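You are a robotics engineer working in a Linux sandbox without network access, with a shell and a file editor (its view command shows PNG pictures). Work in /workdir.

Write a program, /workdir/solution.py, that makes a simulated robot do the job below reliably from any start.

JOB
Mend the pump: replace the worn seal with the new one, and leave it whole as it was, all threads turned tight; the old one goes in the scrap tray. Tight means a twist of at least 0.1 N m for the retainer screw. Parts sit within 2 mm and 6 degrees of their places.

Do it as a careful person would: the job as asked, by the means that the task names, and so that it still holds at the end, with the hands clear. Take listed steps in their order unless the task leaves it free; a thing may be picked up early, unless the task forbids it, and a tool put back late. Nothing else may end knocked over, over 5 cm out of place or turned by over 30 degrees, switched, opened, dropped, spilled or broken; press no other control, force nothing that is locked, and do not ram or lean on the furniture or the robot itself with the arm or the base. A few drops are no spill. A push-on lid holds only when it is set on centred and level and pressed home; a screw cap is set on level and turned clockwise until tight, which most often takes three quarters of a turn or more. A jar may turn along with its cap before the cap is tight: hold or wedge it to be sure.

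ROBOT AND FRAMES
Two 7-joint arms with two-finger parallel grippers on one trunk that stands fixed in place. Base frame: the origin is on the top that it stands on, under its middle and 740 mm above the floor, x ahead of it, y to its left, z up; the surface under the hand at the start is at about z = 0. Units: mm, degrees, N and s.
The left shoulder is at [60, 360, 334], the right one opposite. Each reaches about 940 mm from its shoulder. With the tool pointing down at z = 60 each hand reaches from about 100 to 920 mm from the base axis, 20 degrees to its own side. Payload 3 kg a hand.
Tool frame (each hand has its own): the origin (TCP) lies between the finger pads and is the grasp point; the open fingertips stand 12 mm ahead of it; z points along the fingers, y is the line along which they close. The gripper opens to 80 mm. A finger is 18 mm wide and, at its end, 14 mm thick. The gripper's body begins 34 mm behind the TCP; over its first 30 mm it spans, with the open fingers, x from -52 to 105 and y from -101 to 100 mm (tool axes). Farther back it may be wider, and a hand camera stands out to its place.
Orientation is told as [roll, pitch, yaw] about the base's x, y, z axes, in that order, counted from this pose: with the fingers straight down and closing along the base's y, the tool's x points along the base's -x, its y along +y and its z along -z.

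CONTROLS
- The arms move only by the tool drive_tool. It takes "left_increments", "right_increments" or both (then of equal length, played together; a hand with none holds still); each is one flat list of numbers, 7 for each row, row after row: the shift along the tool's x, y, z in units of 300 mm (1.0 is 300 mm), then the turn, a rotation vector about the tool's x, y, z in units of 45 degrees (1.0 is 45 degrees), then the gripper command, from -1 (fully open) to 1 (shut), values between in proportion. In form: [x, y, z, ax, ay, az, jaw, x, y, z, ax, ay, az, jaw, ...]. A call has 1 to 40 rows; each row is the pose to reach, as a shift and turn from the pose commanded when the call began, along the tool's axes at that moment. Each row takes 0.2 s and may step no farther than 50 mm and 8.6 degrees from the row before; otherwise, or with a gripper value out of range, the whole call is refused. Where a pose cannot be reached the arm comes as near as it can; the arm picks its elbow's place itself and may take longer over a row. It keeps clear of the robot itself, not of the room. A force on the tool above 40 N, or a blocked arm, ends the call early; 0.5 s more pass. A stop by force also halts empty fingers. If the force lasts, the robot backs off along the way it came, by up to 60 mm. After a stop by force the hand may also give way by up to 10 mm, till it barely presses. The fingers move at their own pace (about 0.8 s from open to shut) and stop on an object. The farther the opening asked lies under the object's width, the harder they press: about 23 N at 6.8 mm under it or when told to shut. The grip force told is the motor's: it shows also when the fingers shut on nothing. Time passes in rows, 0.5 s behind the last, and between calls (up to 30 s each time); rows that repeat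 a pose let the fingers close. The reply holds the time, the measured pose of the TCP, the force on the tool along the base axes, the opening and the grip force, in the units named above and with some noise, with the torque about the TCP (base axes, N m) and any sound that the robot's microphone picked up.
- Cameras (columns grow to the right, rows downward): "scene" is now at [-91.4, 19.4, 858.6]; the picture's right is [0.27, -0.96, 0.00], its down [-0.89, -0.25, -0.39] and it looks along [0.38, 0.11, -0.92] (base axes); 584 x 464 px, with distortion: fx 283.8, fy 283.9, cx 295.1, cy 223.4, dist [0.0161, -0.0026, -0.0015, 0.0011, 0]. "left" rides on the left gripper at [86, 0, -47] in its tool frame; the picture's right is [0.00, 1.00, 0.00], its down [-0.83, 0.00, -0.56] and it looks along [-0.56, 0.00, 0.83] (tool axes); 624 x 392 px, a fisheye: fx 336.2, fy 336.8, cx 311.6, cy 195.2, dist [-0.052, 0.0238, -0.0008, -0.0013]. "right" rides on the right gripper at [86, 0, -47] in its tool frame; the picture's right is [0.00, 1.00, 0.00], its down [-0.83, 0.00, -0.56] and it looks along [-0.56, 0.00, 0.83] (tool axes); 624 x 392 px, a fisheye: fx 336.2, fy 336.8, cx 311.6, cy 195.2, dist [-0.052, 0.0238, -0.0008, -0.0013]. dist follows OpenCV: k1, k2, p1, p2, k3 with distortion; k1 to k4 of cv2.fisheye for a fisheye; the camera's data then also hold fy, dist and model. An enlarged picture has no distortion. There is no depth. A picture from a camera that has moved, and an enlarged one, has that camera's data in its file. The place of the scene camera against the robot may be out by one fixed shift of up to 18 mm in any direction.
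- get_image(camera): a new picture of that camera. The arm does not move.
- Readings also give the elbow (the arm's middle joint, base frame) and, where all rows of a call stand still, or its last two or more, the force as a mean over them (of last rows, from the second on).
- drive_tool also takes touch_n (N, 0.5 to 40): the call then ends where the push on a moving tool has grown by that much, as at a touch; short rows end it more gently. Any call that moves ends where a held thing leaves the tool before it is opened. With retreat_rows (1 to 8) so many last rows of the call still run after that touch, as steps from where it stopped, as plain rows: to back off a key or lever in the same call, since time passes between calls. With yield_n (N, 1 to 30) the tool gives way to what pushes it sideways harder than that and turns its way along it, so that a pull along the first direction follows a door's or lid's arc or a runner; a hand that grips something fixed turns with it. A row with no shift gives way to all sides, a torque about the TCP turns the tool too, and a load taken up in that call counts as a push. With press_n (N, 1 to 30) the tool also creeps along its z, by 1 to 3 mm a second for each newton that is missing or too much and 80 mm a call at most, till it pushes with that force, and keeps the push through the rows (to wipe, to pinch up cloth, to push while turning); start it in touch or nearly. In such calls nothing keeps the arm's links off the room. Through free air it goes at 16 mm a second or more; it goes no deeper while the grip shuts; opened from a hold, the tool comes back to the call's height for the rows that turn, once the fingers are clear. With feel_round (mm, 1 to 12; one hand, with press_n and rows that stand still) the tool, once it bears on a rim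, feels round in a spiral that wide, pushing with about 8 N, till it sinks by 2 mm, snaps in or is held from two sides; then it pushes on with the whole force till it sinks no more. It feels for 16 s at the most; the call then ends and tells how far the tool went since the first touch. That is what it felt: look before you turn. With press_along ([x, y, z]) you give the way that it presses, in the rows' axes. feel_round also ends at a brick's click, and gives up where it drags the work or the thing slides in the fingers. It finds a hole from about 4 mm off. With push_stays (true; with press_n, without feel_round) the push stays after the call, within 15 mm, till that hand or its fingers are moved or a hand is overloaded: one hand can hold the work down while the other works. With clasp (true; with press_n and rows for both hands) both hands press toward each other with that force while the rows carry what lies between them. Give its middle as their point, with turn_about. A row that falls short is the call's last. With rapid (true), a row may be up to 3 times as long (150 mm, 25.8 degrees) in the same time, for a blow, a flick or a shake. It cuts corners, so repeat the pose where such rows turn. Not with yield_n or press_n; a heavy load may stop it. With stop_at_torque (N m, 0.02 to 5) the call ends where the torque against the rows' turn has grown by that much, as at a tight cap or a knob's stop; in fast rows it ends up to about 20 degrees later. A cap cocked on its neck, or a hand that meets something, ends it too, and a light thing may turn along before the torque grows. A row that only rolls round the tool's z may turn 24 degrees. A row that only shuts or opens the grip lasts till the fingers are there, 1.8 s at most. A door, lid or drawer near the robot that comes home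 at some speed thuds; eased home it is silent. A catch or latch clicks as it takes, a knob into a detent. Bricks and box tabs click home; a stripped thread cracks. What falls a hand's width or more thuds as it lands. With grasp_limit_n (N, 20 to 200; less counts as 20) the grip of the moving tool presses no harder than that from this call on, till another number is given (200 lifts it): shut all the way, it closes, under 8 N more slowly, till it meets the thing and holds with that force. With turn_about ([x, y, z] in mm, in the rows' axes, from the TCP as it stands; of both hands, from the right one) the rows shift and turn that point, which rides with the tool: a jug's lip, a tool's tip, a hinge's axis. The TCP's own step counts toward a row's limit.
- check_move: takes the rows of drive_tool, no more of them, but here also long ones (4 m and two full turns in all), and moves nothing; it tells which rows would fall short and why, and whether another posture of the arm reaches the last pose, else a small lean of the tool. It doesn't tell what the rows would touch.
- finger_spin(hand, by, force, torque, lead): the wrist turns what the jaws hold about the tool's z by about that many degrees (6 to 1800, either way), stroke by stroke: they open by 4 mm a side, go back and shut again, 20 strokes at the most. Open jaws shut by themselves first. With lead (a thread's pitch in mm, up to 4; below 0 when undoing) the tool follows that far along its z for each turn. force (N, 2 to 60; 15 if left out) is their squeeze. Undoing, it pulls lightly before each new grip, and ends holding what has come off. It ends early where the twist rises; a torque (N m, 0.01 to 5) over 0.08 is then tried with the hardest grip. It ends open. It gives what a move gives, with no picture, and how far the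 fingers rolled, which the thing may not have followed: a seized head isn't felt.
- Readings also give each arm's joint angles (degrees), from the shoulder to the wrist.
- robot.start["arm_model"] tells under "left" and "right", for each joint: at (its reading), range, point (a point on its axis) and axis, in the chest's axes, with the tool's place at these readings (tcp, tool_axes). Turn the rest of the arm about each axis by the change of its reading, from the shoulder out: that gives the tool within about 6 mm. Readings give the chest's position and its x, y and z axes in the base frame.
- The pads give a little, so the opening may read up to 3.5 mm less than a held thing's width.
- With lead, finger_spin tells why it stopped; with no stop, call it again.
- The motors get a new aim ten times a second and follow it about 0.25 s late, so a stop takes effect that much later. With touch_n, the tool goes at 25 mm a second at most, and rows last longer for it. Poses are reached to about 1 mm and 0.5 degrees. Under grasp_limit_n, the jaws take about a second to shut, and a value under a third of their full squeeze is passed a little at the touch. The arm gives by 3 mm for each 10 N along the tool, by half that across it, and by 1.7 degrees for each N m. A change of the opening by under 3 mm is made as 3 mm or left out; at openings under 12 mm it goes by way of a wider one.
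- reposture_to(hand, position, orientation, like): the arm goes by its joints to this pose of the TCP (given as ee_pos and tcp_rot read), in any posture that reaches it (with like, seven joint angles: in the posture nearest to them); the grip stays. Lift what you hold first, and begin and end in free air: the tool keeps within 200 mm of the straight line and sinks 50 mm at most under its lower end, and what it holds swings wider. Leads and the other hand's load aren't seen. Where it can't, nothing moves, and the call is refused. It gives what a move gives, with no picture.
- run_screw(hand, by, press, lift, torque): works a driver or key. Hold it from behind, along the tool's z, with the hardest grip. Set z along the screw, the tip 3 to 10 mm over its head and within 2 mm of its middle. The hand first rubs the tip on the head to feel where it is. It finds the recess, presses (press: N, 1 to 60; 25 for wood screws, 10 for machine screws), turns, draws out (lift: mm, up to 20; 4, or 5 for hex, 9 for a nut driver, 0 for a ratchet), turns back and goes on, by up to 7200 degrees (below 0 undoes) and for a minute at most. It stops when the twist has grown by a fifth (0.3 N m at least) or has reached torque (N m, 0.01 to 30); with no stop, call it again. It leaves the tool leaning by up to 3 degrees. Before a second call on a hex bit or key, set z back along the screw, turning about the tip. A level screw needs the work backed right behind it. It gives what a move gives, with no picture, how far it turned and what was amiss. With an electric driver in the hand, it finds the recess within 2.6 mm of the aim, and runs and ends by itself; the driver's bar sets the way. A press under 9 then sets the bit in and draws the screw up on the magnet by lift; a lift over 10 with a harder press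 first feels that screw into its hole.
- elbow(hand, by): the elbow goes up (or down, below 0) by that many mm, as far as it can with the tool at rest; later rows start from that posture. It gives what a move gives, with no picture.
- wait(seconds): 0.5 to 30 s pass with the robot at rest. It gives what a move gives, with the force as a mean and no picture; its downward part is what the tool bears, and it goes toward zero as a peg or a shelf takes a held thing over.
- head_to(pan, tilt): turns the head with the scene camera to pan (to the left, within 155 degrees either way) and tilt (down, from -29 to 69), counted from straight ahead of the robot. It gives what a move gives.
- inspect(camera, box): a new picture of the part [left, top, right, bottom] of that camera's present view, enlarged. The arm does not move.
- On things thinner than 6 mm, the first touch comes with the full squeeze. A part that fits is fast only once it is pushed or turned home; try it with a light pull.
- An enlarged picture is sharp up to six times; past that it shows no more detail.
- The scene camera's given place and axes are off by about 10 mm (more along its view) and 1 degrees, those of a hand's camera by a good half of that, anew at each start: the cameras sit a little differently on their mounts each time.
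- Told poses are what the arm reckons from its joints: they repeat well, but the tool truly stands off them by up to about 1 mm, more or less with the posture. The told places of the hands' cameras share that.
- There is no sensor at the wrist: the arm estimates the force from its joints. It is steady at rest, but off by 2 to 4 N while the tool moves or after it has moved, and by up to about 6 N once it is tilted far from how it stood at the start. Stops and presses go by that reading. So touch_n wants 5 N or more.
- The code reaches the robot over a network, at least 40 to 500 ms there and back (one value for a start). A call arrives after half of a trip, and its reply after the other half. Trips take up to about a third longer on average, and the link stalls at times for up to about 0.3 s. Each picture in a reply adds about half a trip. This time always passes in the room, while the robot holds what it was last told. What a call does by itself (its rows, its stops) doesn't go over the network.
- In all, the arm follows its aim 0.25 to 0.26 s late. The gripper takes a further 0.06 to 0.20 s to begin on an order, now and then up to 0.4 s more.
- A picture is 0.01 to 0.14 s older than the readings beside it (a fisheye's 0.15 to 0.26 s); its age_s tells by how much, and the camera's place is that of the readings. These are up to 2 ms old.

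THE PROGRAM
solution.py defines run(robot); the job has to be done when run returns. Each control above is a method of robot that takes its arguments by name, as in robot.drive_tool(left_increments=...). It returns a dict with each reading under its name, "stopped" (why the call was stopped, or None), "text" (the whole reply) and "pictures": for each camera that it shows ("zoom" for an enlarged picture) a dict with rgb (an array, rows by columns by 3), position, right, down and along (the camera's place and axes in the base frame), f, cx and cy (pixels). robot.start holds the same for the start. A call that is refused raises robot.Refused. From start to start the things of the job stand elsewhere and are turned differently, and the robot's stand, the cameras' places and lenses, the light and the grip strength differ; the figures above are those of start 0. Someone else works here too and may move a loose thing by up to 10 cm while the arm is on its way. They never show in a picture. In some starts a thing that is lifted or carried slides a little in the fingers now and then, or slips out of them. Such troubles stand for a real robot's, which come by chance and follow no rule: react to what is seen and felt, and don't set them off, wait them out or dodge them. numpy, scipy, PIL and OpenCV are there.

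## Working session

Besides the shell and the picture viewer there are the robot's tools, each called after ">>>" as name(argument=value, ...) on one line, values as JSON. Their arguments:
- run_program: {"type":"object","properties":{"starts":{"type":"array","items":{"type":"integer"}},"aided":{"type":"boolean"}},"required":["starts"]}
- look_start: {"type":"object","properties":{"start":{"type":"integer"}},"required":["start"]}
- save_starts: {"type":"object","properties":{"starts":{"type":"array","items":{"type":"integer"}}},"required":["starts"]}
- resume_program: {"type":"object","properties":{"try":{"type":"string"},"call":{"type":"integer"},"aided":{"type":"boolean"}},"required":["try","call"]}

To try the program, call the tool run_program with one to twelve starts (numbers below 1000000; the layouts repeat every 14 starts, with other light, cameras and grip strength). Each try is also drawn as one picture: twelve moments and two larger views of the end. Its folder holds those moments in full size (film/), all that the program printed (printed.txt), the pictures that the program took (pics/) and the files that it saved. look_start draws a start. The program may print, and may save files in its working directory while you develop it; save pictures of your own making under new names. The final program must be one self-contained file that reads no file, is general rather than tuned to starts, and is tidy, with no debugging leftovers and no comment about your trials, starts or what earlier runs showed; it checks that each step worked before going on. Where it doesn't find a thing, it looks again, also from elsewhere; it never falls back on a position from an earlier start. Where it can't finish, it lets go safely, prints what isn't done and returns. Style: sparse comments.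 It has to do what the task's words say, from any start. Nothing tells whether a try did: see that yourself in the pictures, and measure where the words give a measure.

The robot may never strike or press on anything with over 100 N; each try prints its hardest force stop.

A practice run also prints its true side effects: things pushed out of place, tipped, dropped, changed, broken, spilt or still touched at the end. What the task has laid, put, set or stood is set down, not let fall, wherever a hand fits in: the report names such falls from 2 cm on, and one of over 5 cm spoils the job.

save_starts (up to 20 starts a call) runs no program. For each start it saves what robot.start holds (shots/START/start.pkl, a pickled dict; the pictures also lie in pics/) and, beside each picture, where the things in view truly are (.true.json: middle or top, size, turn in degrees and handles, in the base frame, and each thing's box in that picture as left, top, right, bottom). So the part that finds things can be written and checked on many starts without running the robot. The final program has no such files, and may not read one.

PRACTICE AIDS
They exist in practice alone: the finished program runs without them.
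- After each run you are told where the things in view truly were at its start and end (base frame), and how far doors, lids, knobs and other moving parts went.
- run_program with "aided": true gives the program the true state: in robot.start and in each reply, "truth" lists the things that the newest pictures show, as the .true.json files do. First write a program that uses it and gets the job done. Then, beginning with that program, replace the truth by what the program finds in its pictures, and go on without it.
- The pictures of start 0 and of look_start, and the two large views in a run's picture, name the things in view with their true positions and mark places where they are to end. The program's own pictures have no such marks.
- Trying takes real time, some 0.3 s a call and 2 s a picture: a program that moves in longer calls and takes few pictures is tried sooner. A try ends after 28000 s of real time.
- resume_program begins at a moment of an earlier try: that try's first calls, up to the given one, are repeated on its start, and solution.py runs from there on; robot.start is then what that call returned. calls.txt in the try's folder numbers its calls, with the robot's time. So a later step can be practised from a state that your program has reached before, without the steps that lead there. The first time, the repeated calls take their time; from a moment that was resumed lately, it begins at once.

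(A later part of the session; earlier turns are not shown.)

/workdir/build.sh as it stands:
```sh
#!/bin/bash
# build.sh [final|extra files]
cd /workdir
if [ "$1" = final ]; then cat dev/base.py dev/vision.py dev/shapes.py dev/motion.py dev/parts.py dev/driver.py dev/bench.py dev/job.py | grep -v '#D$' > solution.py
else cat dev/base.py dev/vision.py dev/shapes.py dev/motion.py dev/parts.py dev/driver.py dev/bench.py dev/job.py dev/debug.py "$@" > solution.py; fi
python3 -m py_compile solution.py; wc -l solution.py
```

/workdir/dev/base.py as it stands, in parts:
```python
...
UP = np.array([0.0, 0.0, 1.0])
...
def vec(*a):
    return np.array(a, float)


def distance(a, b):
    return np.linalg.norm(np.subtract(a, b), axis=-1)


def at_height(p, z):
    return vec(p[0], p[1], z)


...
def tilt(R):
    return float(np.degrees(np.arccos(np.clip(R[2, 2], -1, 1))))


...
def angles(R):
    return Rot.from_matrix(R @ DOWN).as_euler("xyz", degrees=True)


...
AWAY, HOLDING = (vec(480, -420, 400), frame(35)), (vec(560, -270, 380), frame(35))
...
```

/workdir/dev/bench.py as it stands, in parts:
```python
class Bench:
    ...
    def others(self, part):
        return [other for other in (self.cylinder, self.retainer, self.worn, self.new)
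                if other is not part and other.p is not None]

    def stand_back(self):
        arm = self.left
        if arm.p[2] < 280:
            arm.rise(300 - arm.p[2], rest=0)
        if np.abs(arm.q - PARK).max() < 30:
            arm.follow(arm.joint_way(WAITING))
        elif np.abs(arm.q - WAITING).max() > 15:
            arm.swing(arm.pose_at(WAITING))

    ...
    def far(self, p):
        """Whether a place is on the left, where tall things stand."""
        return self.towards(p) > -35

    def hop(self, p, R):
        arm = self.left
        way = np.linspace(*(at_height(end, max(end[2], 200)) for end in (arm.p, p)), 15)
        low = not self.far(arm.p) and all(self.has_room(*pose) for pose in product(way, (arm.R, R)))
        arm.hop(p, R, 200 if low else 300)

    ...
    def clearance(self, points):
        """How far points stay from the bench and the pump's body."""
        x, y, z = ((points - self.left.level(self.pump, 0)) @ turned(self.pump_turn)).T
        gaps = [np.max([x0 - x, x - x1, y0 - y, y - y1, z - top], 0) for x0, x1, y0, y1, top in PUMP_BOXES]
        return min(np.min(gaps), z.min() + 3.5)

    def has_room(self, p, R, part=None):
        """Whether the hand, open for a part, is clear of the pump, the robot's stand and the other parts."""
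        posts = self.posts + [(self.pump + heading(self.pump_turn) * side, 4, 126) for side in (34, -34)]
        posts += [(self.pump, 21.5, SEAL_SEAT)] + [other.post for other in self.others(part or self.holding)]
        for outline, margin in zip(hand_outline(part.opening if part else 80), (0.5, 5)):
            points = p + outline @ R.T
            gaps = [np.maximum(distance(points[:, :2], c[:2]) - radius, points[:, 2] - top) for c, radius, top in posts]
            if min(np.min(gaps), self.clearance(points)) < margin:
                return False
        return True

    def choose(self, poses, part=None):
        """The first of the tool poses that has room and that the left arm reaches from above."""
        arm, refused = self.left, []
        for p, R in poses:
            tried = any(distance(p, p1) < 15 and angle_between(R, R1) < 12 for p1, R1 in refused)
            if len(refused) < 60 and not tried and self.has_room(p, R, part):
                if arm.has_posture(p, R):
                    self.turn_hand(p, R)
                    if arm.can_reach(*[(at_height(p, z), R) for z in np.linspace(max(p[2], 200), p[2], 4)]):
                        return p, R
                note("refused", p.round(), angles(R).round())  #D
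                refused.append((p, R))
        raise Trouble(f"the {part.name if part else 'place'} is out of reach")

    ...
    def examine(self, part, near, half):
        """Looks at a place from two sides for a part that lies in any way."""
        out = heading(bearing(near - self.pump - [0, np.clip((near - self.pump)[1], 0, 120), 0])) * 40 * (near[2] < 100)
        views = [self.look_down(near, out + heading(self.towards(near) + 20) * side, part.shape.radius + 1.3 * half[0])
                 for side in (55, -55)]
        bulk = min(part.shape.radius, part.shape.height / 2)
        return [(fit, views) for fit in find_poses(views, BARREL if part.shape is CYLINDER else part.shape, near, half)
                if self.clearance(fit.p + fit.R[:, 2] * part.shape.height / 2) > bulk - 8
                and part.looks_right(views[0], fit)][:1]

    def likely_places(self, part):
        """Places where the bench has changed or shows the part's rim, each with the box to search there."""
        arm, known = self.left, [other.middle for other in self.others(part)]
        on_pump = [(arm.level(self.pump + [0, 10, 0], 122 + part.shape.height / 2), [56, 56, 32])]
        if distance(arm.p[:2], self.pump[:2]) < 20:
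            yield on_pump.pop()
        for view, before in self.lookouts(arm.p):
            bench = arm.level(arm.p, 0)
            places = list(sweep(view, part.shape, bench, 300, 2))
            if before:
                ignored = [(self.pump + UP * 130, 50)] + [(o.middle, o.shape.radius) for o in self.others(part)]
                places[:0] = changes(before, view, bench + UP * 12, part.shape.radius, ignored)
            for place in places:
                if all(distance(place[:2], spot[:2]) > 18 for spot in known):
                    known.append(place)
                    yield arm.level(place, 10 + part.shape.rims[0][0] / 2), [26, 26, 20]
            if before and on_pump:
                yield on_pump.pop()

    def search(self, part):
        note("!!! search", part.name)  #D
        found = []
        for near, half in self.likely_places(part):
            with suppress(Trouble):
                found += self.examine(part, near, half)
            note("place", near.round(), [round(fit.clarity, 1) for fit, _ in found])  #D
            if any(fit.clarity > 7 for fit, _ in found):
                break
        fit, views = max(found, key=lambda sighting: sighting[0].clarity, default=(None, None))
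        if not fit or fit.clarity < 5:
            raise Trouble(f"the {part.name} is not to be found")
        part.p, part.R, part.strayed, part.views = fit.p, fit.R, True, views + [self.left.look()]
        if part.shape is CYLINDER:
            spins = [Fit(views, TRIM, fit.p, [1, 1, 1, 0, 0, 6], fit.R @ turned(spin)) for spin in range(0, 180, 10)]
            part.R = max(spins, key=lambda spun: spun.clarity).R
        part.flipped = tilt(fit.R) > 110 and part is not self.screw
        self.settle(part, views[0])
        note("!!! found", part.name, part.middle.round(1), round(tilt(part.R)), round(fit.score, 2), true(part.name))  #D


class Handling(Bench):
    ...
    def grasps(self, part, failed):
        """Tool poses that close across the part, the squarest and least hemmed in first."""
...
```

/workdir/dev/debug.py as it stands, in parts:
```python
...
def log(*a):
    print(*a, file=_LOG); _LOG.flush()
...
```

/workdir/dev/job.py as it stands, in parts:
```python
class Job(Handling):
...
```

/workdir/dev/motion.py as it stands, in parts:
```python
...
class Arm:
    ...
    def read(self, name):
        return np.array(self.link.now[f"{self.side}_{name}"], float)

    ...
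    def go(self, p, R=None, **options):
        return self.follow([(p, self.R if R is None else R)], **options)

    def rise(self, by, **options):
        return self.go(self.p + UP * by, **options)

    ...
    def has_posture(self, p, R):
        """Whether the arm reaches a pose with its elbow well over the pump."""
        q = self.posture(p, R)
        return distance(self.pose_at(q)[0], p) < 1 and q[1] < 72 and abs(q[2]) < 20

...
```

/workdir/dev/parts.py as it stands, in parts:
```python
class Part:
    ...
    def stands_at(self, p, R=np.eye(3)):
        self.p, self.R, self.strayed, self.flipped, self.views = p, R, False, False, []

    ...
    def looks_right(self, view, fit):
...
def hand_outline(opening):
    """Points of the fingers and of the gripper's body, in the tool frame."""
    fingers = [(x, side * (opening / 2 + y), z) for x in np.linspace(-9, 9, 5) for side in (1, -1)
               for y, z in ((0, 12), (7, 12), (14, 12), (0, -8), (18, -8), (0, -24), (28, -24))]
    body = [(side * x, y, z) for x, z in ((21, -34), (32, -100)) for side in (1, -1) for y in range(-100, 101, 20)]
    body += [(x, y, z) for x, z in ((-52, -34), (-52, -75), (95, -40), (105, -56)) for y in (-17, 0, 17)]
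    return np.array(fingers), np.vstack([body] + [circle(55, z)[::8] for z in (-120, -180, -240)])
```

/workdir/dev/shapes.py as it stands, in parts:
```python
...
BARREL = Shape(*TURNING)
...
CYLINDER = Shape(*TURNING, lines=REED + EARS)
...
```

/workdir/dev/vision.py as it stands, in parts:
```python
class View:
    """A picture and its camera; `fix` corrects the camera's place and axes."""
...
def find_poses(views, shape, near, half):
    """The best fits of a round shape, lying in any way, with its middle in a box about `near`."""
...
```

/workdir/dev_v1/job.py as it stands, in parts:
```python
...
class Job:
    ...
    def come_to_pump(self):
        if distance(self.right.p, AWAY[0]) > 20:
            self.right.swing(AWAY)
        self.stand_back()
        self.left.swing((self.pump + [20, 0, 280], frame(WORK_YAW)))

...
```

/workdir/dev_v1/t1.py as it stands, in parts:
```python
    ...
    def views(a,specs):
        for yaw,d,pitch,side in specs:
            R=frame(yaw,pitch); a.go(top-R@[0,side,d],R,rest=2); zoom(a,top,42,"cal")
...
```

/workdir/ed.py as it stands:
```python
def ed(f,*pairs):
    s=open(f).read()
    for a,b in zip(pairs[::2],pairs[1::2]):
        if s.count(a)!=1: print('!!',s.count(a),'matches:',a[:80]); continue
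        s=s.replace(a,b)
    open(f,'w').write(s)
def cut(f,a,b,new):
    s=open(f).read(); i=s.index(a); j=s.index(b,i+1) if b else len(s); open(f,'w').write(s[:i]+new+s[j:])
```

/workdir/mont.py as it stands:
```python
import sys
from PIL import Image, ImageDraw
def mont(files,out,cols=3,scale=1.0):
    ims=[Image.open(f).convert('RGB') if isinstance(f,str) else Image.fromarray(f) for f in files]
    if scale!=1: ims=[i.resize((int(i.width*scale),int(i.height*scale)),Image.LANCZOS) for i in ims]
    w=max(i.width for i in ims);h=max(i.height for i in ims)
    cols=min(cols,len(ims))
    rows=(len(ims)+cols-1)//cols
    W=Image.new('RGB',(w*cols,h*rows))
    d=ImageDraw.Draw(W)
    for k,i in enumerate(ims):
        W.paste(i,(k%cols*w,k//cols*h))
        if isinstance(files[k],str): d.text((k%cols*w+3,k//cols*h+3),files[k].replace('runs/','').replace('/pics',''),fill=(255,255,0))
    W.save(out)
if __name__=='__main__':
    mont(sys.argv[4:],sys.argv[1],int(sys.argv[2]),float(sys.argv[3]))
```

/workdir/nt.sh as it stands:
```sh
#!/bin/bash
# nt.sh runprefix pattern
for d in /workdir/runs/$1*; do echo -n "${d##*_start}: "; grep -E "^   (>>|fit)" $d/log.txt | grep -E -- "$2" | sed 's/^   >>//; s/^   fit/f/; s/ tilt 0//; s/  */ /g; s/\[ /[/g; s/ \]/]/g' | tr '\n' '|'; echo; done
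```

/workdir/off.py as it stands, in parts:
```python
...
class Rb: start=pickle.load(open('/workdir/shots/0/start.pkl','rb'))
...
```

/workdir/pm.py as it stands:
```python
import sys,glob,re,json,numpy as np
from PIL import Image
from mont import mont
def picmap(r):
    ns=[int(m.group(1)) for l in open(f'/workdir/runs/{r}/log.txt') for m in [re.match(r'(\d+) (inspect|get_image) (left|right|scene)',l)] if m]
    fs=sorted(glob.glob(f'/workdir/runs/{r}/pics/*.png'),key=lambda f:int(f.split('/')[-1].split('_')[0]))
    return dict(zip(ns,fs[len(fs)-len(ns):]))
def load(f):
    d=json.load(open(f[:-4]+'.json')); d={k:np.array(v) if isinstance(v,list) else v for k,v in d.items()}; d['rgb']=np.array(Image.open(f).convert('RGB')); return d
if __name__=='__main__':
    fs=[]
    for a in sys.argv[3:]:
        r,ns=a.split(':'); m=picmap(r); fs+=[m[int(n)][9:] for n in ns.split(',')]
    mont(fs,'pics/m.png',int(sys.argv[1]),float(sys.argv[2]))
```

View /workdir/pics/m.png

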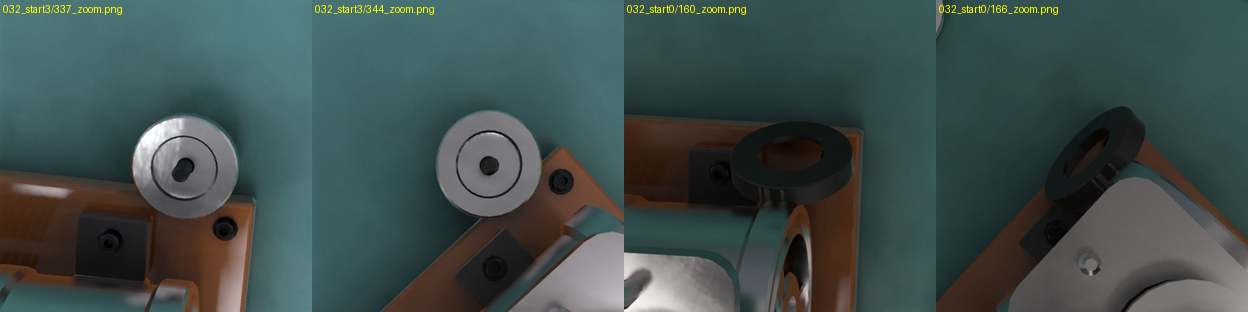

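```bash
cd /workdir; python3 - <<'E'
from ed import *
ed('dev/bench.py','def has_room(self, p, R, part=None):','def has_room(self, p, R, part=None, margins=(0.5, 5)):',
'hand_outline(part.opening if part else 80), (0.5, 5)):','hand_outline(part.opening if part else 80), margins):',
'''        for p, R in poses:
            tried''','''        for margins, (p, R) in product([(0.5, 5), (-2, 0)], poses):
            tried''','not tried and self.has_room(p, R, part):','not tried and self.has_room(p, R, part, margins):',
'''        bulk = min(part.shape.radius, part.shape.height / 2)
        return [(fit, views) for fit in find_poses(views, BARREL if part.shape is CYLINDER else part.shape, near, half)
                if self.clearance(fit.p + fit.R[:, 2] * part.shape.height / 2) > bulk - 8
                and part.looks_right(views[0], fit)][:1]
''','''        shape = BARREL if part.shape is CYLINDER else part.shape
        return [(fit, views) for fit in find_poses(views, shape, near, half)
                if self.clearance(fit.p + shape.points @ fit.R.T) > -12 and part.looks_right(views[0], fit)][:1]
''','''        if arm.p[2] < 280:
            arm.rise(300 - arm.p[2], rest=0)
''','''        if arm.p[2] < 280:
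            self.hop(at_height(arm.p, 300) if self.far(arm.p) else self.pump + [130, 0, 300], arm.R)
''','''        found = []
        for near, half''','''        found = []
        for _ in range(2 * int(distance(self.right.p, AWAY[0]) > 20)):
            with suppress(Dropped):
                self.right.go(*AWAY, step=20)
        for near, half''')
E
cat > offb.py <<'E'
exec(open('/workdir/off.py').read())
for f in ('parts','driver','bench','job'): exec(open(f'/workdir/dev/{f}.py').read())
note=lambda *a:None
J=Job(Rb); J.pump=vec(190,-40,0); J.pump_turn=0; J.retainer.rest=vec(340,-60,0); J.overviews=[(0,0,View(Rb.start['pictures']['scene']))]
J.cylinder.stands_at(vec(430,-170,0))
def place(part,mid,axis):
    axis=np.array(axis,float)/np.linalg.norm(axis); R=Rot.align_vectors([axis],[UP])[0].as_matrix(); part.stands_at(vec(*mid)-axis*part.shape.height/2,R); part.flipped=tilt(R)>110
def options(part,n=3):
    G=J.grasps(part,[])
    for m in [(0.5,5),(-2,0)]:
        ok=[g for g in G if J.has_room(*g,part,m)]
        print(m,len(ok),[(angles(R).round().tolist(),bool(J.left.has_posture(p,R))) for p,R in ok[::max(1,len(ok)//n)]])
E
python3 - <<'E'
exec(open('offb.py').read())
place(J.retainer,(264.4,-64.7,7.4),(0.03,0,-1)); options(J.retainer)
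place(J.retainer,(264.4,-64.7,12),(0.03,0,-1)); options(J.retainer)
place(J.retainer,(266,-30,7.5),(0.0,0,1)); options(J.retainer)
place(J.retainer,(340,-60,7.5),(0.0,0,1))
place(J.worn,(244,-68,33),(-0.93,0,-0.37)); options(J.worn)
place(J.worn,(268,-40,4.3),(0,0,1)); options(J.worn)
place(J.worn,(278,-40,4.3),(0,0,1)); options(J.worn)
place(J.worn,(268,40,4.3),(0,0,1)); options(J.worn)
place(J.worn,(190,-112,4.3),(0,0,1)); options(J.worn)
E
```

```text
(0.5, 5) 0 []
(-2, 0) 49 [([-1.0, -28.0, 155.0], True), ([0.0, -33.0, 180.0], True), ([1.0, 44.0, -29.0], True), ([2.0, 49.0, -39.0], True)]
(0.5, 5) 32 [([-1.0, -33.0, 160.0], True), ([-0.0, 43.0, 5.0], True), ([-1.0, 48.0, 14.0], True), ([1.0, 49.0, -34.0], True)]
(-2, 0) 66 [([-1.0, -28.0, 155.0], True), ([1.0, -33.0, -160.0], True), ([1.0, 43.0, -19.0], True)]
(0.5, 5) 3 [([0.0, -30.0, 175.0], True), ([0.0, -30.0, 180.0], True), ([0.0, -30.0, -175.0], True)]
(-2, 0) 57 [([0.0, -25.0, 180.0], True), ([0.0, -35.0, 175.0], True), ([0.0, 45.0, -10.0], True)]
(0.5, 5) 5 [([-7.0, 48.0, -7.0], True), ([-14.0, 47.0, -14.0], True), ([-20.0, 46.0, -20.0], True), ([-26.0, 44.0, -27.0], True), ([-32.0, 42.0, -32.0], True)]
(-2, 0) 13 [([-0.0, 48.0, -0.0], True), ([-0.0, 38.0, -0.0], True), ([-19.0, 41.0, -18.0], True), ([-30.0, 37.0, -29.0], True)]
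(0.5, 5) 1 [([0.0, -30.0, 180.0], True)]
(-2, 0) 12 [([0.0, -25.0, 180.0], True), ([0.0, -30.0, 180.0], True), ([0.0, 45.0, 20.0], True)]
(0.5, 5) 22 [([0.0, -20.0, 175.0], True), ([0.0, -25.0, 170.0], True), ([0.0, -30.0, 160.0], True), ([0.0, -30.0, -165.0], True)]
(-2, 0) 41 [([0.0, -15.0, 175.0], True), ([0.0, -20.0, -165.0], True), ([0.0, -30.0, 150.0], True), ([0.0, 50.0, 25.0], True)]
(0.5, 5) 0 []
(-2, 0) 19 [([0.0, -25.0, 165.0], True), ([0.0, -30.0, -175.0], True), ([0.0, 45.0, 20.0], True), ([0.0, 50.0, -20.0], True)]
(0.5, 5) 15 [([0.0, -25.0, 105.0], True), ([0.0, -25.0, 80.0], True), ([-0.0, -30.0, 90.0], True)]
(-2, 0) 36 [([0.0, -15.0, 90.0], True), ([0.0, -25.0, 100.0], True), ([0.0, -30.0, 80.0], True)]
```

```bash
cd /workdir; python3 - <<'E'
from ed import *
ed('dev/bench.py','''        for _ in range(2 * int(distance(self.right.p, AWAY[0]) > 20)):
''','''        if distance(self.right.p, AWAY[0]) > 20:
''','''        shape = BARREL if part.shape is CYLINDER else part.shape
        return [(fit, views) for fit in find_poses(views, shape, near, half)
                if self.clearance(fit.p + shape.points @ fit.R.T) > -12 and part.looks_right(views[0], fit)][:1]
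''','''        shape = BARREL if part.shape is CYLINDER else part.shape
        return [(fit, views) for fit in find_poses(views, shape, near, half)
                if self.clearance(fit.p + shape.points @ fit.R.T) > -9 and part.looks_right(views[0], fit)][:1]
''','''        arm, known = self.left, [other.middle for other in self.others(part)]
''','''        arm = self.left
        known = [(other.middle, 18) for other in self.others(part)] + [(c, radius + 30) for c, radius, _ in self.posts]
''','''                if all(distance(place[:2], spot[:2]) > 18 for spot in known):
                    known.append(place)
''','''                if all(distance(place[:2], spot[:2]) > radius for spot, radius in known):
                    known.append((place, 18))
''')
E
./build.sh dev/drops.py
```

```text
1654 solution.py
```

>>> run_program(starts=[0,1,2,3,11,12,8,9], aided=true)

```text
start 0: the program ran to its end; ended at 611 s after 310 calls; force stops 1, the hardest at 40 N; side effects: none; picture: runs/034_start0/film.png
truly, at the start (base frame, mm): new seal middle [250.0, -260.0, 20.0], turned -90.0 degrees; finned cylinder middle [190.0, -40.0, 134.0], turned -90.0 degrees; cup seal leaflet middle [483.0, 404.0, 133.0], turned -93.0 degrees; electric cross screwdriver middle [211.0, 390.0, 159.0], turned -90.0 degrees
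truly, at the end (base frame, mm): new seal middle [191.0, -40.0, 134.0], turned -157.0 degrees; seal retainer middle [190.0, -40.0, 139.0], turned -89.0 degrees; finned cylinder middle [191.0, -40.0, 134.0], turned -90.0 degrees; retainer screw middle [191.0, -40.0, 137.0], turned 49.0 degrees; worn seal middle [257.0, 599.0, 8.0], turned -50.0 degrees; scrap tray top [250.0, 600.0, 4.0], turned 180.0 degrees; returned twin pump middle [182.0, 20.0, 120.0], turned -90.0 degrees; cross screwdriver middle [159.0, -224.0, 15.0], turned -97.0 degrees
truly, parts that move: way bar (green end pushed in: it drives in; red: o slides from -5 (shut) to 5 (open) mm: -5 at the start, -5 to 5 on the way, -5 at the end; electric cross screwdriver shaft turns from 0 (shut) to 360 (open) degrees: -0 at the start, -0 to 6739.5 on the way, 4511.3 at the end
The pump is mended.

start 1: the program ran to its end; ended at 428 s after 227 calls; force stops 1, the hardest at 46 N; side effects: none; picture: runs/034_start1/film.png
truly, at the start (base frame, mm): new seal middle [250.0, -260.0, 20.0], turned -90.0 degrees; finned cylinder middle [190.0, -40.0, 134.0], turned -90.0 degrees; scrap tray top [250.0, 600.0, 4.0], turned -180.0 degrees; cup seal leaflet middle [497.0, 444.0, 133.0], turned -79.0 degrees; electric cross screwdriver middle [211.0, 390.0, 159.0], turned -90.0 degrees
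truly, at the end (base frame, mm): new seal middle [250.0, -260.0, 20.0], turned -90.0 degrees; seal retainer middle [190.0, -40.0, 139.0], turned -90.0 degrees; finned cylinder middle [366.0, 353.0, 29.0], turned -5.0 degrees; retainer screw middle [190.0, -40.0, 137.0], turned -90.0 degrees; worn seal middle [190.0, -40.0, 134.0], turned -90.0 degrees; scrap tray top [250.0, 600.0, 4.0], turned -180.0 degrees; electric cross screwdriver middle [211.0, 390.0, 159.0], turned -90.0 degrees
truly, parts that move: way bar (green end pushed in: it drives in; red: o slides from -5 (shut) to 5 (open) mm: -5 at the start, -5 to -5 on the way, -5 at the end; electric cross screwdriver shaft turns from 0 (shut) to 360 (open) degrees: -0 at the start, -0 to -0 on the way, -0 at the end
Stopped: the cylinder is not to be found. Not done: take off the cylinder, undo the screw, take off the retainer, scrap the worn seal, fit the new seal, refit the retainer, tighten the screw, put the driver back, refit the cylinder.

start 2: the program ran to its end; ended at 854 s after 489 calls; force stops 1, the hardest at 40 N; side effects: none; picture: runs/034_start2/film.png
truly, at the start (base frame, mm): new seal middle [250.0, -310.0, 20.0], turned -90.0 degrees; finned cylinder middle [190.0, -90.0, 134.0], turned -90.0 degrees; scrap tray top [250.0, 550.0, 4.0], turned -180.0 degrees; cup seal leaflet middle [473.0, 410.0, 133.0], turned -89.0 degrees; electric cross screwdriver middle [211.0, 340.0, 159.0], turned -90.0 degrees; tool block middle [210.0, 340.0, 35.0], turned -90.0 degrees
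truly, at the end (base frame, mm): new seal middle [190.0, -90.0, 134.0], turned -155.0 degrees; seal retainer middle [190.0, -90.0, 139.0], turned -108.0 degrees; finned cylinder middle [430.0, -219.0, 24.0], turned -90.0 degrees; retainer screw middle [279.0, -130.0, 4.0], turned 143.0 degrees; worn seal middle [254.0, 550.0, 8.0], turned 148.0 degrees; scrap tray top [250.0, 553.0, 4.0], turned 180.0 degrees; electric cross screwdriver middle [212.0, 340.0, 159.0], turned -90.0 degrees; cup seal leaflet middle [474.0, 410.0, 133.0], turned -89.0 degrees; way bar (green end pushed in: it drives in; red: o middle [216.0, 340.0, 108.0], slid to -5.0 (shut -5.0, open 5.0)
truly, parts that move: way bar (green end pushed in: it drives in; red: o slides from -5 (shut) to 5 (open) mm: -5 at the start, -5 to -5 on the way, -5 at the end; electric cross screwdriver shaft turns from 0 (shut) to 360 (open) degrees: -0 at the start, -0 to 6070.2 on the way, 6070.2 at the end
Stopped: the screw is out of reach. Not done: refit the retainer, tighten the screw, put the driver back, refit the cylinder.

start 3: the program ran to its end; ended at 987 s after 547 calls; force stops 1, the hardest at 40 N; side effects: none; picture: runs/034_start3/film.png
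truly, at the start (base frame, mm): new seal middle [250.0, -260.0, 20.0], turned -90.0 degrees; finned cylinder middle [190.0, -40.0, 134.0], turned -90.0 degrees; scrap tray top [250.0, 600.0, 4.0], turned -180.0 degrees; cup seal leaflet middle [492.0, 430.0, 133.0], turned -96.0 degrees; electric cross screwdriver middle [211.0, 390.0, 159.0], turned -90.0 degrees; way bar (green end pushed in: it drives in; red: o middle [216.0, 390.0, 108.0], slid to -5.0 (shut -5.0, open 5.0)
truly, at the end (base frame, mm): new seal middle [190.0, -40.0, 134.0], turned -160.0 degrees; seal retainer middle [190.0, -40.0, 139.0], turned -13.0 degrees; finned cylinder middle [429.0, -170.0, 24.0], turned 91.0 degrees; retainer screw middle [260.0, -72.0, 13.0], turned -145.0 degrees; worn seal middle [256.0, 601.0, 8.0], turned 150.0 degrees; scrap tray top [250.0, 601.0, 4.0], turned 180.0 degrees; electric cross screwdriver middle [213.0, 391.0, 159.0], turned -90.0 degrees
truly, parts that move: way bar (green end pushed in: it drives in; red: o slides from -5 (shut) to 5 (open) mm: -5 at the start, -5 to -5 on the way, -5 at the end; electric cross screwdriver shaft turns from 0 (shut) to 360 (open) degrees: -0 at the start, -0 to 5542.1 on the way, 5542.1 at the end
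Stopped: stopped in row 9 (left hand): the force on the tool passed its limit at 40 N (the readings are from after the stop); the commanded pose is now the measured one. Not done: refit the retainer, tighten the screw, put the driver back, refit the cylinder.

start 11: the program ran to its end; ended at 420 s after 239 calls; force stops 0; side effects: none; picture: runs/034_start11/film.png
truly, at the start (base frame, mm): new seal middle [250.0, -310.0, 20.0], turned -90.0 degrees; finned cylinder middle [190.0, -90.0, 134.0], turned -90.0 degrees; scrap tray top [250.0, 550.0, 4.0], turned -180.0 degrees; cup seal leaflet middle [522.0, 214.0, 133.0], turned -77.0 degrees; electric cross screwdriver middle [211.0, 340.0, 159.0], turned -90.0 degrees; way bar (green end pushed in: it drives in; red: o middle [216.0, 340.0, 108.0], slid to -5.0 (shut -5.0, open 5.0)
truly, at the end (base frame, mm): new seal middle [303.0, -219.0, 4.0], turned -90.0 degrees; seal retainer middle [339.0, -110.0, 8.0], turned -89.0 degrees; finned cylinder middle [430.0, -220.0, 24.0], turned -90.0 degrees; retainer screw middle [340.0, -110.0, 13.0], turned -179.0 degrees; worn seal middle [255.0, 552.0, 8.0], turned 56.0 degrees; scrap tray top [250.0, 553.0, 4.0], turned 180.0 degrees; cup seal leaflet middle [522.0, 214.0, 133.0], turned -77.0 degrees; way bar (green end pushed in: it drives in; red: o middle [481.0, -289.0, 26.0], slid to -5.0 (shut -5.0, open 5.0); electric cross screwdriver shaft middle [534.0, -295.0, 21.0], turned to 5674.2 degrees (shut 0.0, open 360.0); electric cross screwdriver middle [431.0, -283.0, 21.0], turned -96.0 degrees
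truly, parts that move: way bar (green end pushed in: it drives in; red: o slides from -5 (shut) to 5 (open) mm: -5 at the start, -5 to -5 on the way, -5 at the end; electric cross screwdriver shaft turns from 0 (shut) to 360 (open) degrees: -0 at the start, -0 to 5674.2 on the way, 5674.2 at the end
Stopped: the left arm falls short. Not done: fit the new seal, refit the retainer, tighten the screw, put the driver back, refit the cylinder.

start 12: the program ran to its end; ended at 681 s after 363 calls; force stops 0; side effects: none; picture: runs/034_start12/film.png
truly, at the start (base frame, mm): new seal middle [200.0, -310.0, 20.0], turned -90.0 degrees; finned cylinder middle [140.0, -90.0, 134.0], turned -90.0 degrees; scrap tray top [200.0, 550.0, 4.0], turned -180.0 degrees; cup seal leaflet middle [404.0, 323.0, 133.0], turned -104.0 degrees; electric cross screwdriver middle [199.0, 333.0, 159.0], turned -101.0 degrees; way bar (green end pushed in: it drives in; red: o middle [205.0, 332.0, 109.0], slid to -5.0 (shut -5.0, open 5.0)
truly, at the end (base frame, mm): new seal middle [140.0, -91.0, 134.0], turned 59.0 degrees; seal retainer middle [140.0, -91.0, 139.0], turned -95.0 degrees; finned cylinder middle [139.0, -91.0, 134.0], turned -90.0 degrees; retainer screw middle [140.0, -90.0, 137.0], turned -61.0 degrees; worn seal middle [201.0, 547.0, 8.0], turned -86.0 degrees; scrap tray top [200.0, 552.0, 4.0], turned 180.0 degrees; returned twin pump middle [131.0, -30.0, 120.0], turned -90.0 degrees; cross screwdriver middle [-8.0, -177.0, 15.0], turned -75.0 degrees; electric cross screwdriver middle [202.0, 330.0, 159.0], turned -102.0 degrees
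truly, parts that move: way bar (green end pushed in: it drives in; red: o slides from -5 (shut) to 5 (open) mm: -5 at the start, -5 to 5 on the way, -5 at the end; electric cross screwdriver shaft turns from 0 (shut) to 360 (open) degrees: -0 at the start, -0 to 5541.1 on the way, 3287.7 at the end
The pump is mended.

start 8: the program ran to its end; ended at 858 s after 442 calls; force stops 0; side effects: none; picture: runs/034_start8/film.png
truly, at the start (base frame, mm): new seal middle [250.0, -260.0, 20.0], turned -90.0 degrees; finned cylinder middle [190.0, -40.0, 134.0], turned -90.0 degrees; scrap tray top [250.0, 600.0, 4.0], turned -180.0 degrees; cup seal leaflet middle [443.0, 465.0, 133.0], turned -97.0 degrees; electric cross screwdriver middle [211.0, 390.0, 159.0], turned -90.0 degrees; way bar (green end pushed in: it drives in; red: o middle [216.0, 390.0, 108.0], slid to -5.0 (shut -5.0, open 5.0); electric cross screwdriver shaft middle [210.0, 390.0, 55.0], turned to -0.0 degrees (shut 0.0, open 360.0)
truly, at the end (base frame, mm): new seal middle [190.0, -40.0, 134.0], turned -156.0 degrees; seal retainer middle [190.0, -40.0, 139.0], turned -91.0 degrees; finned cylinder middle [190.0, -40.0, 134.0], turned -91.0 degrees; retainer screw middle [190.0, -40.0, 137.0], turned -24.0 degrees; worn seal middle [256.0, 600.0, 8.0], turned 149.0 degrees; scrap tray top [250.0, 602.0, 4.0], turned -180.0 degrees; returned twin pump middle [181.0, 20.0, 120.0], turned -90.0 degrees; cross screwdriver middle [140.0, -216.0, 15.0], turned -83.0 degrees; electric cross screwdriver middle [211.0, 389.0, 159.0], turned -90.0 degrees
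truly, parts that move: way bar (green end pushed in: it drives in; red: o slides from -5 (shut) to 5 (open) mm: -5 at the start, -5 to 5 on the way, -5 at the end; electric cross screwdriver shaft turns from 0 (shut) to 360 (open) degrees: -0 at the start, -0 to 5951.2 on the way, 3696.3 at the end
The pump is mended.

start 9: the program ran to its end; ended at 641 s after 354 calls; force stops 0; side effects: none; picture: runs/034_start9/film.png
truly, at the start (base frame, mm): new seal middle [250.0, -260.0, 20.0], turned -90.0 degrees; finned cylinder middle [190.0, -40.0, 134.0], turned -90.0 degrees; scrap tray top [250.0, 600.0, 4.0], turned -180.0 degrees; cup seal leaflet middle [519.0, 352.0, 133.0], turned -89.0 degrees; electric cross screwdriver middle [211.0, 390.0, 159.0], turned -90.0 degrees; way bar (green end pushed in: it drives in; red: o middle [216.0, 390.0, 108.0], slid to -5.0 (shut -5.0, open 5.0); electric cross screwdriver shaft middle [210.0, 390.0, 55.0], turned to -0.0 degrees (shut 0.0, open 360.0); tool block middle [210.0, 390.0, 35.0], turned -90.0 degrees
truly, at the end (base frame, mm): finned cylinder middle [190.0, -41.0, 134.0], turned -90.0 degrees; worn seal middle [256.0, 600.0, 8.0], turned 148.0 degrees; scrap tray top [250.0, 602.0, 4.0], turned 180.0 degrees; returned twin pump middle [181.0, 20.0, 120.0], turned -90.0 degrees; cross screwdriver middle [75.0, -193.0, 15.0], turned -88.0 degrees; electric cross screwdriver middle [209.0, 389.0, 159.0], turned -90.0 degrees
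truly, parts that move: way bar (green end pushed in: it drives in; red: o slides from -5 (shut) to 5 (open) mm: -5 at the start, -5 to 5 on the way, -5 at the end; electric cross screwdriver shaft turns from 0 (shut) to 360 (open) degrees: -0 at the start, -0 to 5588.8 on the way, 3348.4 at the end
The pump is mended.
```

```bash
cd /workdir; cat > ev.sh <<'E'
./nt.sh $1 '!!!|held' | sed -E 's/[0-9]+ held [a-z ]+ -?[01] [01] False\|//g; s/[0-9]+ !!! search[^|]*\|//g; s/(INJECT[^|]*)\|[0-9]+ !!! dropped[^|]*/\1/g; s/!!! //g; s/\.0([],])/\1/g; s/hand-over (True|False)[^|]*/HO \1/g'
grep -lE "hardest press|leant on" runs/$1*/log.txt
for f in runs/$1*/log.txt; do n=$(grep "passed its limit" $f | grep -oE '^[0-9]+' | tr '\n' ' '); [ -n "$n" ] && echo "force stop $f $n"; done; true
E
chmod +x ev.sh; ./ev.sh 034
```

```text
0: 123 INJECT edge [51. -16. 212.]|137 found worn seal [428.9 -36. 5.1] 178 0.94 ([428, -36, 4], 180)|147 held worn seal 0 0 True|
1: 45 INJECT edge [31. -18. 200.]|60 found cylinder [275.4 -98.6 27.] 176 0.56 ([277, -101, 26], 176)|72 held cylinder 0 55 True|75 dropped cylinder [404.9 59.5 383.3]|
11: 117 INJECT edge [27. -9. 206.]|148 found worn seal [236.6 -170.2 4.8] 3 0.92 ([237, -170, 4], 0)|157 grasp failed worn seal [-0.4 0.7 9.7]|168 held worn seal 10 0 False|202 INJECT path [96. -128. 215.]|214 found new seal [302.9 -218.7 5.1] 178 0.95 ([303, -219, 4], 180)|221 dropped driver [409. -110. 440.2]|
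12: 120 INJECT path [208. 46. 264.]|132 found worn seal [343.2 -44.2 4.7] 3 0.88 ([344, -44, 4], 0)|144 held worn seal 3 0 False|177 held new seal -15 0 False|181 INJECT edge [15. -6. 200.]|225 found new seal [210.9 -195.7 5.] 4 0.71 ([213, -194, 6], 7)|235 held new seal 3 0 False|
2: 108 INJECT edge [21. -3. 200.]|122 found retainer [319.1 -58. 8.3] 178 0.89 ([319, -58, 8], 180)|158 grasp failed retainer [1.8 -2.1 7.9]|169 held retainer 0 0 True|180 HO True|207 found retainer [338.8 -109.1 7.9] 0 1.04 ([339, -109, 8], 0)|223 found retainer [341.2 -189.9 8.] 1 1.07 ([341, -190, 8], 0)|301 INJECT path [45. -6. 200.]|315 found retainer [292.2 -88.3 7.9] 0 1.05 ([293, -89, 8], 0)|325 held retainer -5 0 False|470 found screw [389.4 532. 29.7] 158 0.72 ([279, -130, 4], 82)|482 grasp failed screw [-0.7 0.9 37.4]|
3: 45 INJECT edge [16. -9. 200.]|65 found cylinder [237.3 -116.4 28.3] 166 0.45 ([241, -114, 30], 164)|74 grasp failed cylinder [3.7 -1.8 32.9]|87 held cylinder -2 7 True|99 HO True|138 found cylinder [430.6 -170.9 25.5] 5 0.63 ([430, -170, 24], 0)|148 held cylinder -3 2 False|274 INJECT edge [25. -4. 200.]|301 found retainer [265.7 -76. 12.] 151 0.71 ([267, -74, 12], 153)|340 held retainer -2 0 True|350 HO True|378 found retainer [338.6 -62.4 10.1] 1 0.9 ([340, -61, 8], 0)|537 found screw [412.7 425.9 28.7] 143 0.63 ([260, -72, 13], 180)|
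8: 47 INJECT edge [31. -16. 200.]|62 found cylinder [255.3 -119.6 24.1] 180 0.77 ([257, -119, 24], 180)|74 held cylinder 0 59 True|84 HO True|123 found cylinder [427.8 -170.1 24.4] 1 0.76 ([429, -170, 24], 0)|218 INJECT edge [7. -2. 191.]|267 found worn seal [190.9 -39.6 136.5] 3 0.69 ([192, -39, 137], 8)|277 held worn seal 2 0 False|
9: 108 INJECT path [151. -20. 125.]|136 found retainer [339.4 -61.7 7.8] 1 0.94 ([339, -61, 8], 0)|321 INJECT path [240. -129. 64.]|334 found cylinder [428.9 -170.7 24.9] 1 0.62 ([429, -170, 24], 0)|
runs/034_start2/log.txt
force stop runs/034_start0/log.txt 205 
force stop runs/034_start1/log.txt 191 
force stop runs/034_start2/log.txt 448 
force stop runs/034_start3/log.txt 542 
```

```bash
cd /workdir; python3 lg.py 034_start0 200-208 new; echo; grep -m2 -E "hardest press|leant on" runs/034_start2/log.txt | cut -c1-330; Q=1 python3 lg.py 034_start2 446-448; echo; Q=1 python3 lg.py 034_start1 190-191; ./nt.sh 034_start[123]/ 'place' 2>/dev/null | cut -c1-900 | sed -E 's/\[([-0-9.]+, )+/[../g'
```

```text
200 ins
 fit200 RETAINER 6 [191. -40.2 164. ] [0.7 0.5 0. ] yaw -0.3 score 0.52
 fit200 RETAINER 6 [190.3 -39.1 163. ] [-0. 1.6 0.9] yaw -0.3 score 0.68
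 >>200 slid retainer [-0. 1.6 -1. ] 0
201 l 366.8 [190.3,-40.9,174.2] [0.3,0.2,120.2] F [2.2,-0.5,-1.7] g 25.3 22.8
202 l 368.0 [190.9,-41.2,168.3] [0.3,0.3,119.7] F [1.2,-0.1,-0.2] g 25.3 22.9
203 l 371.6 [190.7,-41.3,156.2] [0.3,0.3,119.7] F [1.4,-0.2,0.5] g 25.3 23.0 {touch_n: 6} STOP14 touch
 T: new seal ([191,-41,134],-156,0)
204 l 375.3 [191.1,-41.6,155.1] [0.3,0.4,119.7] F [-0.6,3.7,13.3] g 25.3 23.1 {press_n: 14}
 T: new seal ([191,-41,134],-156,1)
205 l 382.3 [190.3,-40.2,150] [0,0,120] F [2.5,-0.1,-0.1] g 25.3 23.2 {press_n: 10,feel_round: 3} STOP10 passed its limit at 40 N (the readings are from after the [the left tool went since the first touch: [-0.9,1.4,-4.8]]
 T: new seal ([191,-40,134],-156,0)
 >>205 install retainer 2.9 1.8 -3.3 [-0.6 0.9]
206 l 383.7 [190.3,-40.1,149.9] [0,0,120] F [2.4,-0.2,-1.3] g 44.2 0.0 {grasp_limit_n: 200}
 T: new seal ([191,-40,134],-157,0)
207 l 385.6 [190,-40.2,198] [0,0,120] F [1.9,0.2,-0.9] g 44.2 0.0
208 ins
 fit208 RETAINER 6 [190.4 -39.3 131.9] [-0.3 0.7 0. ] yaw -0.2 score 0.83
 >>208 confirm retainer [-0.3 0.7 131.9]

157 drive l 289.2 [321.0, -59.8, 28.6] [2.0, 1.2, 155.0] F [-1.4, 1.0, -0.3] Tz 0.03 g 57.7 0.0 q [61, 27, -2, 138, 8, 14, -154] {'touch_n': 12} stopped in row 10 (left hand): the arm was blocked (forearm on something outside); the commanded pose is now t ['the left forearm leant on something, up to 30 N']
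166 drive l 303.6 [321.6, -59.4, 23.2] [0.4, -0.3, -174.9] F [-1.4, 0.3, 0.9] Tz 0.1 g 57.7 0.0 q [63, 28, -4, 136, 8, 16, -123] {'touch_n': 12}  ['the left forearm leant on something, up to 30 N']
446 l 777.9 [388.4,450.2,320.2] [-0.2,25,-93.6] F [-1.2,0.3,-0.2] Tz -0.06 g 44.5 0.0 q [-4,-40,0,159,-29,60,-83]
447 l 779.1 [387.5,450.5,319.5] [-0.1,25,-93.6] F [-0.7,0.2,-0.3] Tz -0.03 g 44.5 0.1 q [-4,-40,0,159,-29,60,-83]
448 l 781.4 [604.5,512.2,308.4] [0.7,24.8,-93.1] F [-1.3,-0.7,-0.7] Tz -0.1 g 44.5 0.1 q [-7,2,-3,122,-30,53,-85] STOP8 passed its limit at 40 N (the readings are from after the
 >>448 place [648. 536. 13.] [6.1,4.2,5.1,4.3,2.4,5.6,5.3,1.9]

190 l 362.6 [351.4,535,320.1] [0.3,24.9,-77] F [0.5,0.8,0.8] Tz -0.06 g 80.0 0.1 q [-15,-40,-5,159,-32,62,-80]
191 l 365.1 [599.1,686.6,298.9] [0.8,24.8,-78.2] F [-0.5,-1.3,0.2] Tz -0.01 g 80.0 0.0 q [-17,13,-10,110,-27,53,-89] STOP10 passed its limit at 46 N (the readings are from after the
 >>191 place [543. 669. 24.] [-0.2,3.4,4.6]
1/calls.txt: 
1/film: 
1/film.png: 
1/fits.pkl: 
1/log.txt: 
1/pics: 
1/printed.txt: 
1/solution.py: 
2/calls.txt: 
2/film: 
2/film.png: 
2/fits.pkl: 
2/log.txt: 
2/pics: 
2/printed.txt: 
2/solution.py: 
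3/calls.txt: 
3/film: 
3/film.png: 
3/fits.pkl: 
3/log.txt: 
3/pics: 
3/printed.txt: 
3/solution.py: 
```

```bash
cd /workdir; for s in 1 2 3; do grep -E ">>.*(place|search)" runs/034_start$s/log.txt | sed -E 's/^ +>>//; s/\[([-0-9.]+, )+/[../g; s/\. */ /; s/  */ /g; s/place//' | tail -19 | tr '\n' '|'; echo; done; ./nt.sh 031 'slid (ret|cyl|new)|install' | sed -E 's/[0-9]+ (install|slid)/\1/g; s/install //g'; python3 lg.py 034_start2 335-365 | grep -E "ins|get|place" | tr '\n' ' '; echo;  python3 lg.py 034_start1 76-130 | grep -E "ins|get|place" | tr '\n' ' '
```

```text
47 !!! search cylinder|59  [ 291 -104. 24.] [10.7]|76 !!! search cylinder|90  [386 301. 24.] [-0.2]|102  [198 157. 24.] [-0.2]|112  [232 111. 24.] [-0.2]|117  [144 -18. 24.] [-0.2]|131  [ 258 -247. 24.] [-0.2]|142  [190 -29. 148.] [-0.2]|156  [422 295. 24.] [..3.4]|165  [176 -13. 24.] [..3.4]|180  [468 267. 24.] [..4.6]|191  [543 669. 24.] [..4.6]|197  [501 591. 24.] [..-1.1]|211  [415 447. 24.] [..4.1]|222  [418 799. 24.] [..1.5]|
216  [84 60. 20.] []|222  [ 342 -189. 20.] [12.7]|303 !!! search retainer|314  [291 -87. 20.] [12.7]|336 !!! search screw|347  [190 -80. 135.] [6.1]|358  [ 276 -135. 13.] [..4.2]|363  [ 94 117. 13.] [..4.2]|363  [ 246 -293. 13.] [..4.2]|376  [ 276 -211. 13.] [..5.1]|389  [240 57. 13.] [..4.3]|398  [171 -57. 13.] [..4.3]|404  [ 143 -131. 13.] [..2.4]|417  [453 336. 13.] [..5.6]|427  [456 250. 13.] [..5.3]|442  [451 627. 13.] [..1.9]|448  [648 536. 13.] [..1.9]|463  [422 546. 13.] [..5.5]|469  [380 538. 13.] [..8.1]|
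287  [190 -31. 129.] []|300  [259 -68. 19.] [9.1]|367 !!! search retainer|377  [338 -61. 19.] [10.6]|399 !!! search screw|410  [190 -32. 134.] [6.4]|424  [191 157. 12.] [..1.4]|430  [115 61. 12.] [..2.3]|433  [109 153. 12.] [..2.3]|445  [262 -74. 12.] [..6.6]|456  [ 383 -167. 12.] [..4.8]|464  [140 -82. 12.] [..3.6]|472  [215 222. 12.] [..-1.2]|487  [467 366. 12.] [..4.5]|493  [459 281. 12.] [..4.4]|505  [421 414. 12.] [..7.0]|515  [520 488. 12.] [..2.0]|526  [213 652. 12.] [..5.7]|536  [521 592. 12.] [..4.8]|
112: new seal -1.2 [0.2 -0.4]|retainer 5.4 -0.8 [0.2 -0.2]|cylinder 7.9 0.2 [-0.1 0.7]|
113: new seal -0.8 [-0.2 -0.5]|retainer 0.4 0.3 [0. -0.3]|cylinder 0.0 -0.1 [0.5 0.4]|
114: new seal -0.1 [-0.3 -0.5]|retainer -0.5 -1.5 [0.3 -0.3]|cylinder -0.0 -0.0 [0. -0.3]|
115: 
116: new seal -0.2 [0.4 0.2]|retainer -0.1 -0.1 [0.1 -0.2]|cylinder 26.3 0.2 [-0.2 0.7]|
117: new seal -1.0 [-0.3 -0.5]|retainer -0.7 -0.9 [0.5 0.6]|cylinder 0.6 0.1 [0.2 -0.7]|
118: new seal -0.2 [0.1 -0.]|slid retainer [0.6 -0.7 0.8] 0|retainer 0.4 0.4 [0. -0.6]|cylinder 0.2 0.1 [0.6 -0.3]|
119: new seal -0.4 [-0. -0.3]|retainer 5.8 -0.7 [0.3 -0.8]|cylinder -0.2 -0.2 [0.5 0.1]|
120: slid new seal [0.1 0.3 -1.6] 0|new seal -1.7 [-0.7 0.2]|slid retainer [-0.8 0.5 -1.2] 1|retainer -1.5 -1.6 [-0.4 0.3]|slid cylinder [-0.7 0.4 -1.] 1|cylinder 8.3 -1.0 [0.1 0.2]|
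121: new seal 0.1 [0.5 0.3]|retainer -0.3 -0.5 [-0.7 -0.2]|cylinder 0.0 -0.2 [0.3 -0.]|
123: new seal -0.9 [0.2 -0.3]|slid retainer [0.7 1.1 -1.1] 1|retainer -1.1 -1.3 [-0.1 -0.2]|slid cylinder [0.8 1. -1.] 1|cylinder 25.8 -0.9 [-0.5 0.8]|
124: slid new seal [-0.1 1.4 -0.9] 0|new seal -0.7 [-0.3 -0.]|retainer 1.2 -0.2 [0.1 0.6]|cylinder 8.4 -0.1 [0.6 -0.8]|
335 ins 336 ins 341 ins 347 ins  >>347 place [190. -80. 135.] [6.1] 352 get 355 ins 358 ins  >>358 place [276. -135. 13.] [6.1,4.2] 363 ins  >>363 place [94. 117. 13.] [6.1,4.2]  >>363 place [246. -293. 13.] [6.1,4.2] 
81 get 87 ins 90 ins  >>90 place [386. 301. 24.] [-0.2] 96 ins 102 ins  >>102 place [198. 157. 24.] [-0.2] 109 ins 112 ins  >>112 place [232. 111. 24.] [-0.2] 117 ins  >>117 place [144. -18. 24.] [-0.2] 123 ins 
```

```bash
cd /workdir; python3 lg.py 034_start3 434-445 | grep -E "ins" | tr '\n' ' '; python3 pm.py 4 0.5 034_start2:355,358 034_start3:$(python3 lg.py 034_start3 434-445 | grep -E "^[0-9]+ ins" | cut -d' ' -f1 | paste -sd,) 034_start1:81,87,90,$(python3 lg.py 034_start1 143-156 | grep -m1 -E "^[0-9]+ get" | cut -d' ' -f1)
```

```text
440 ins 445 ins 
```

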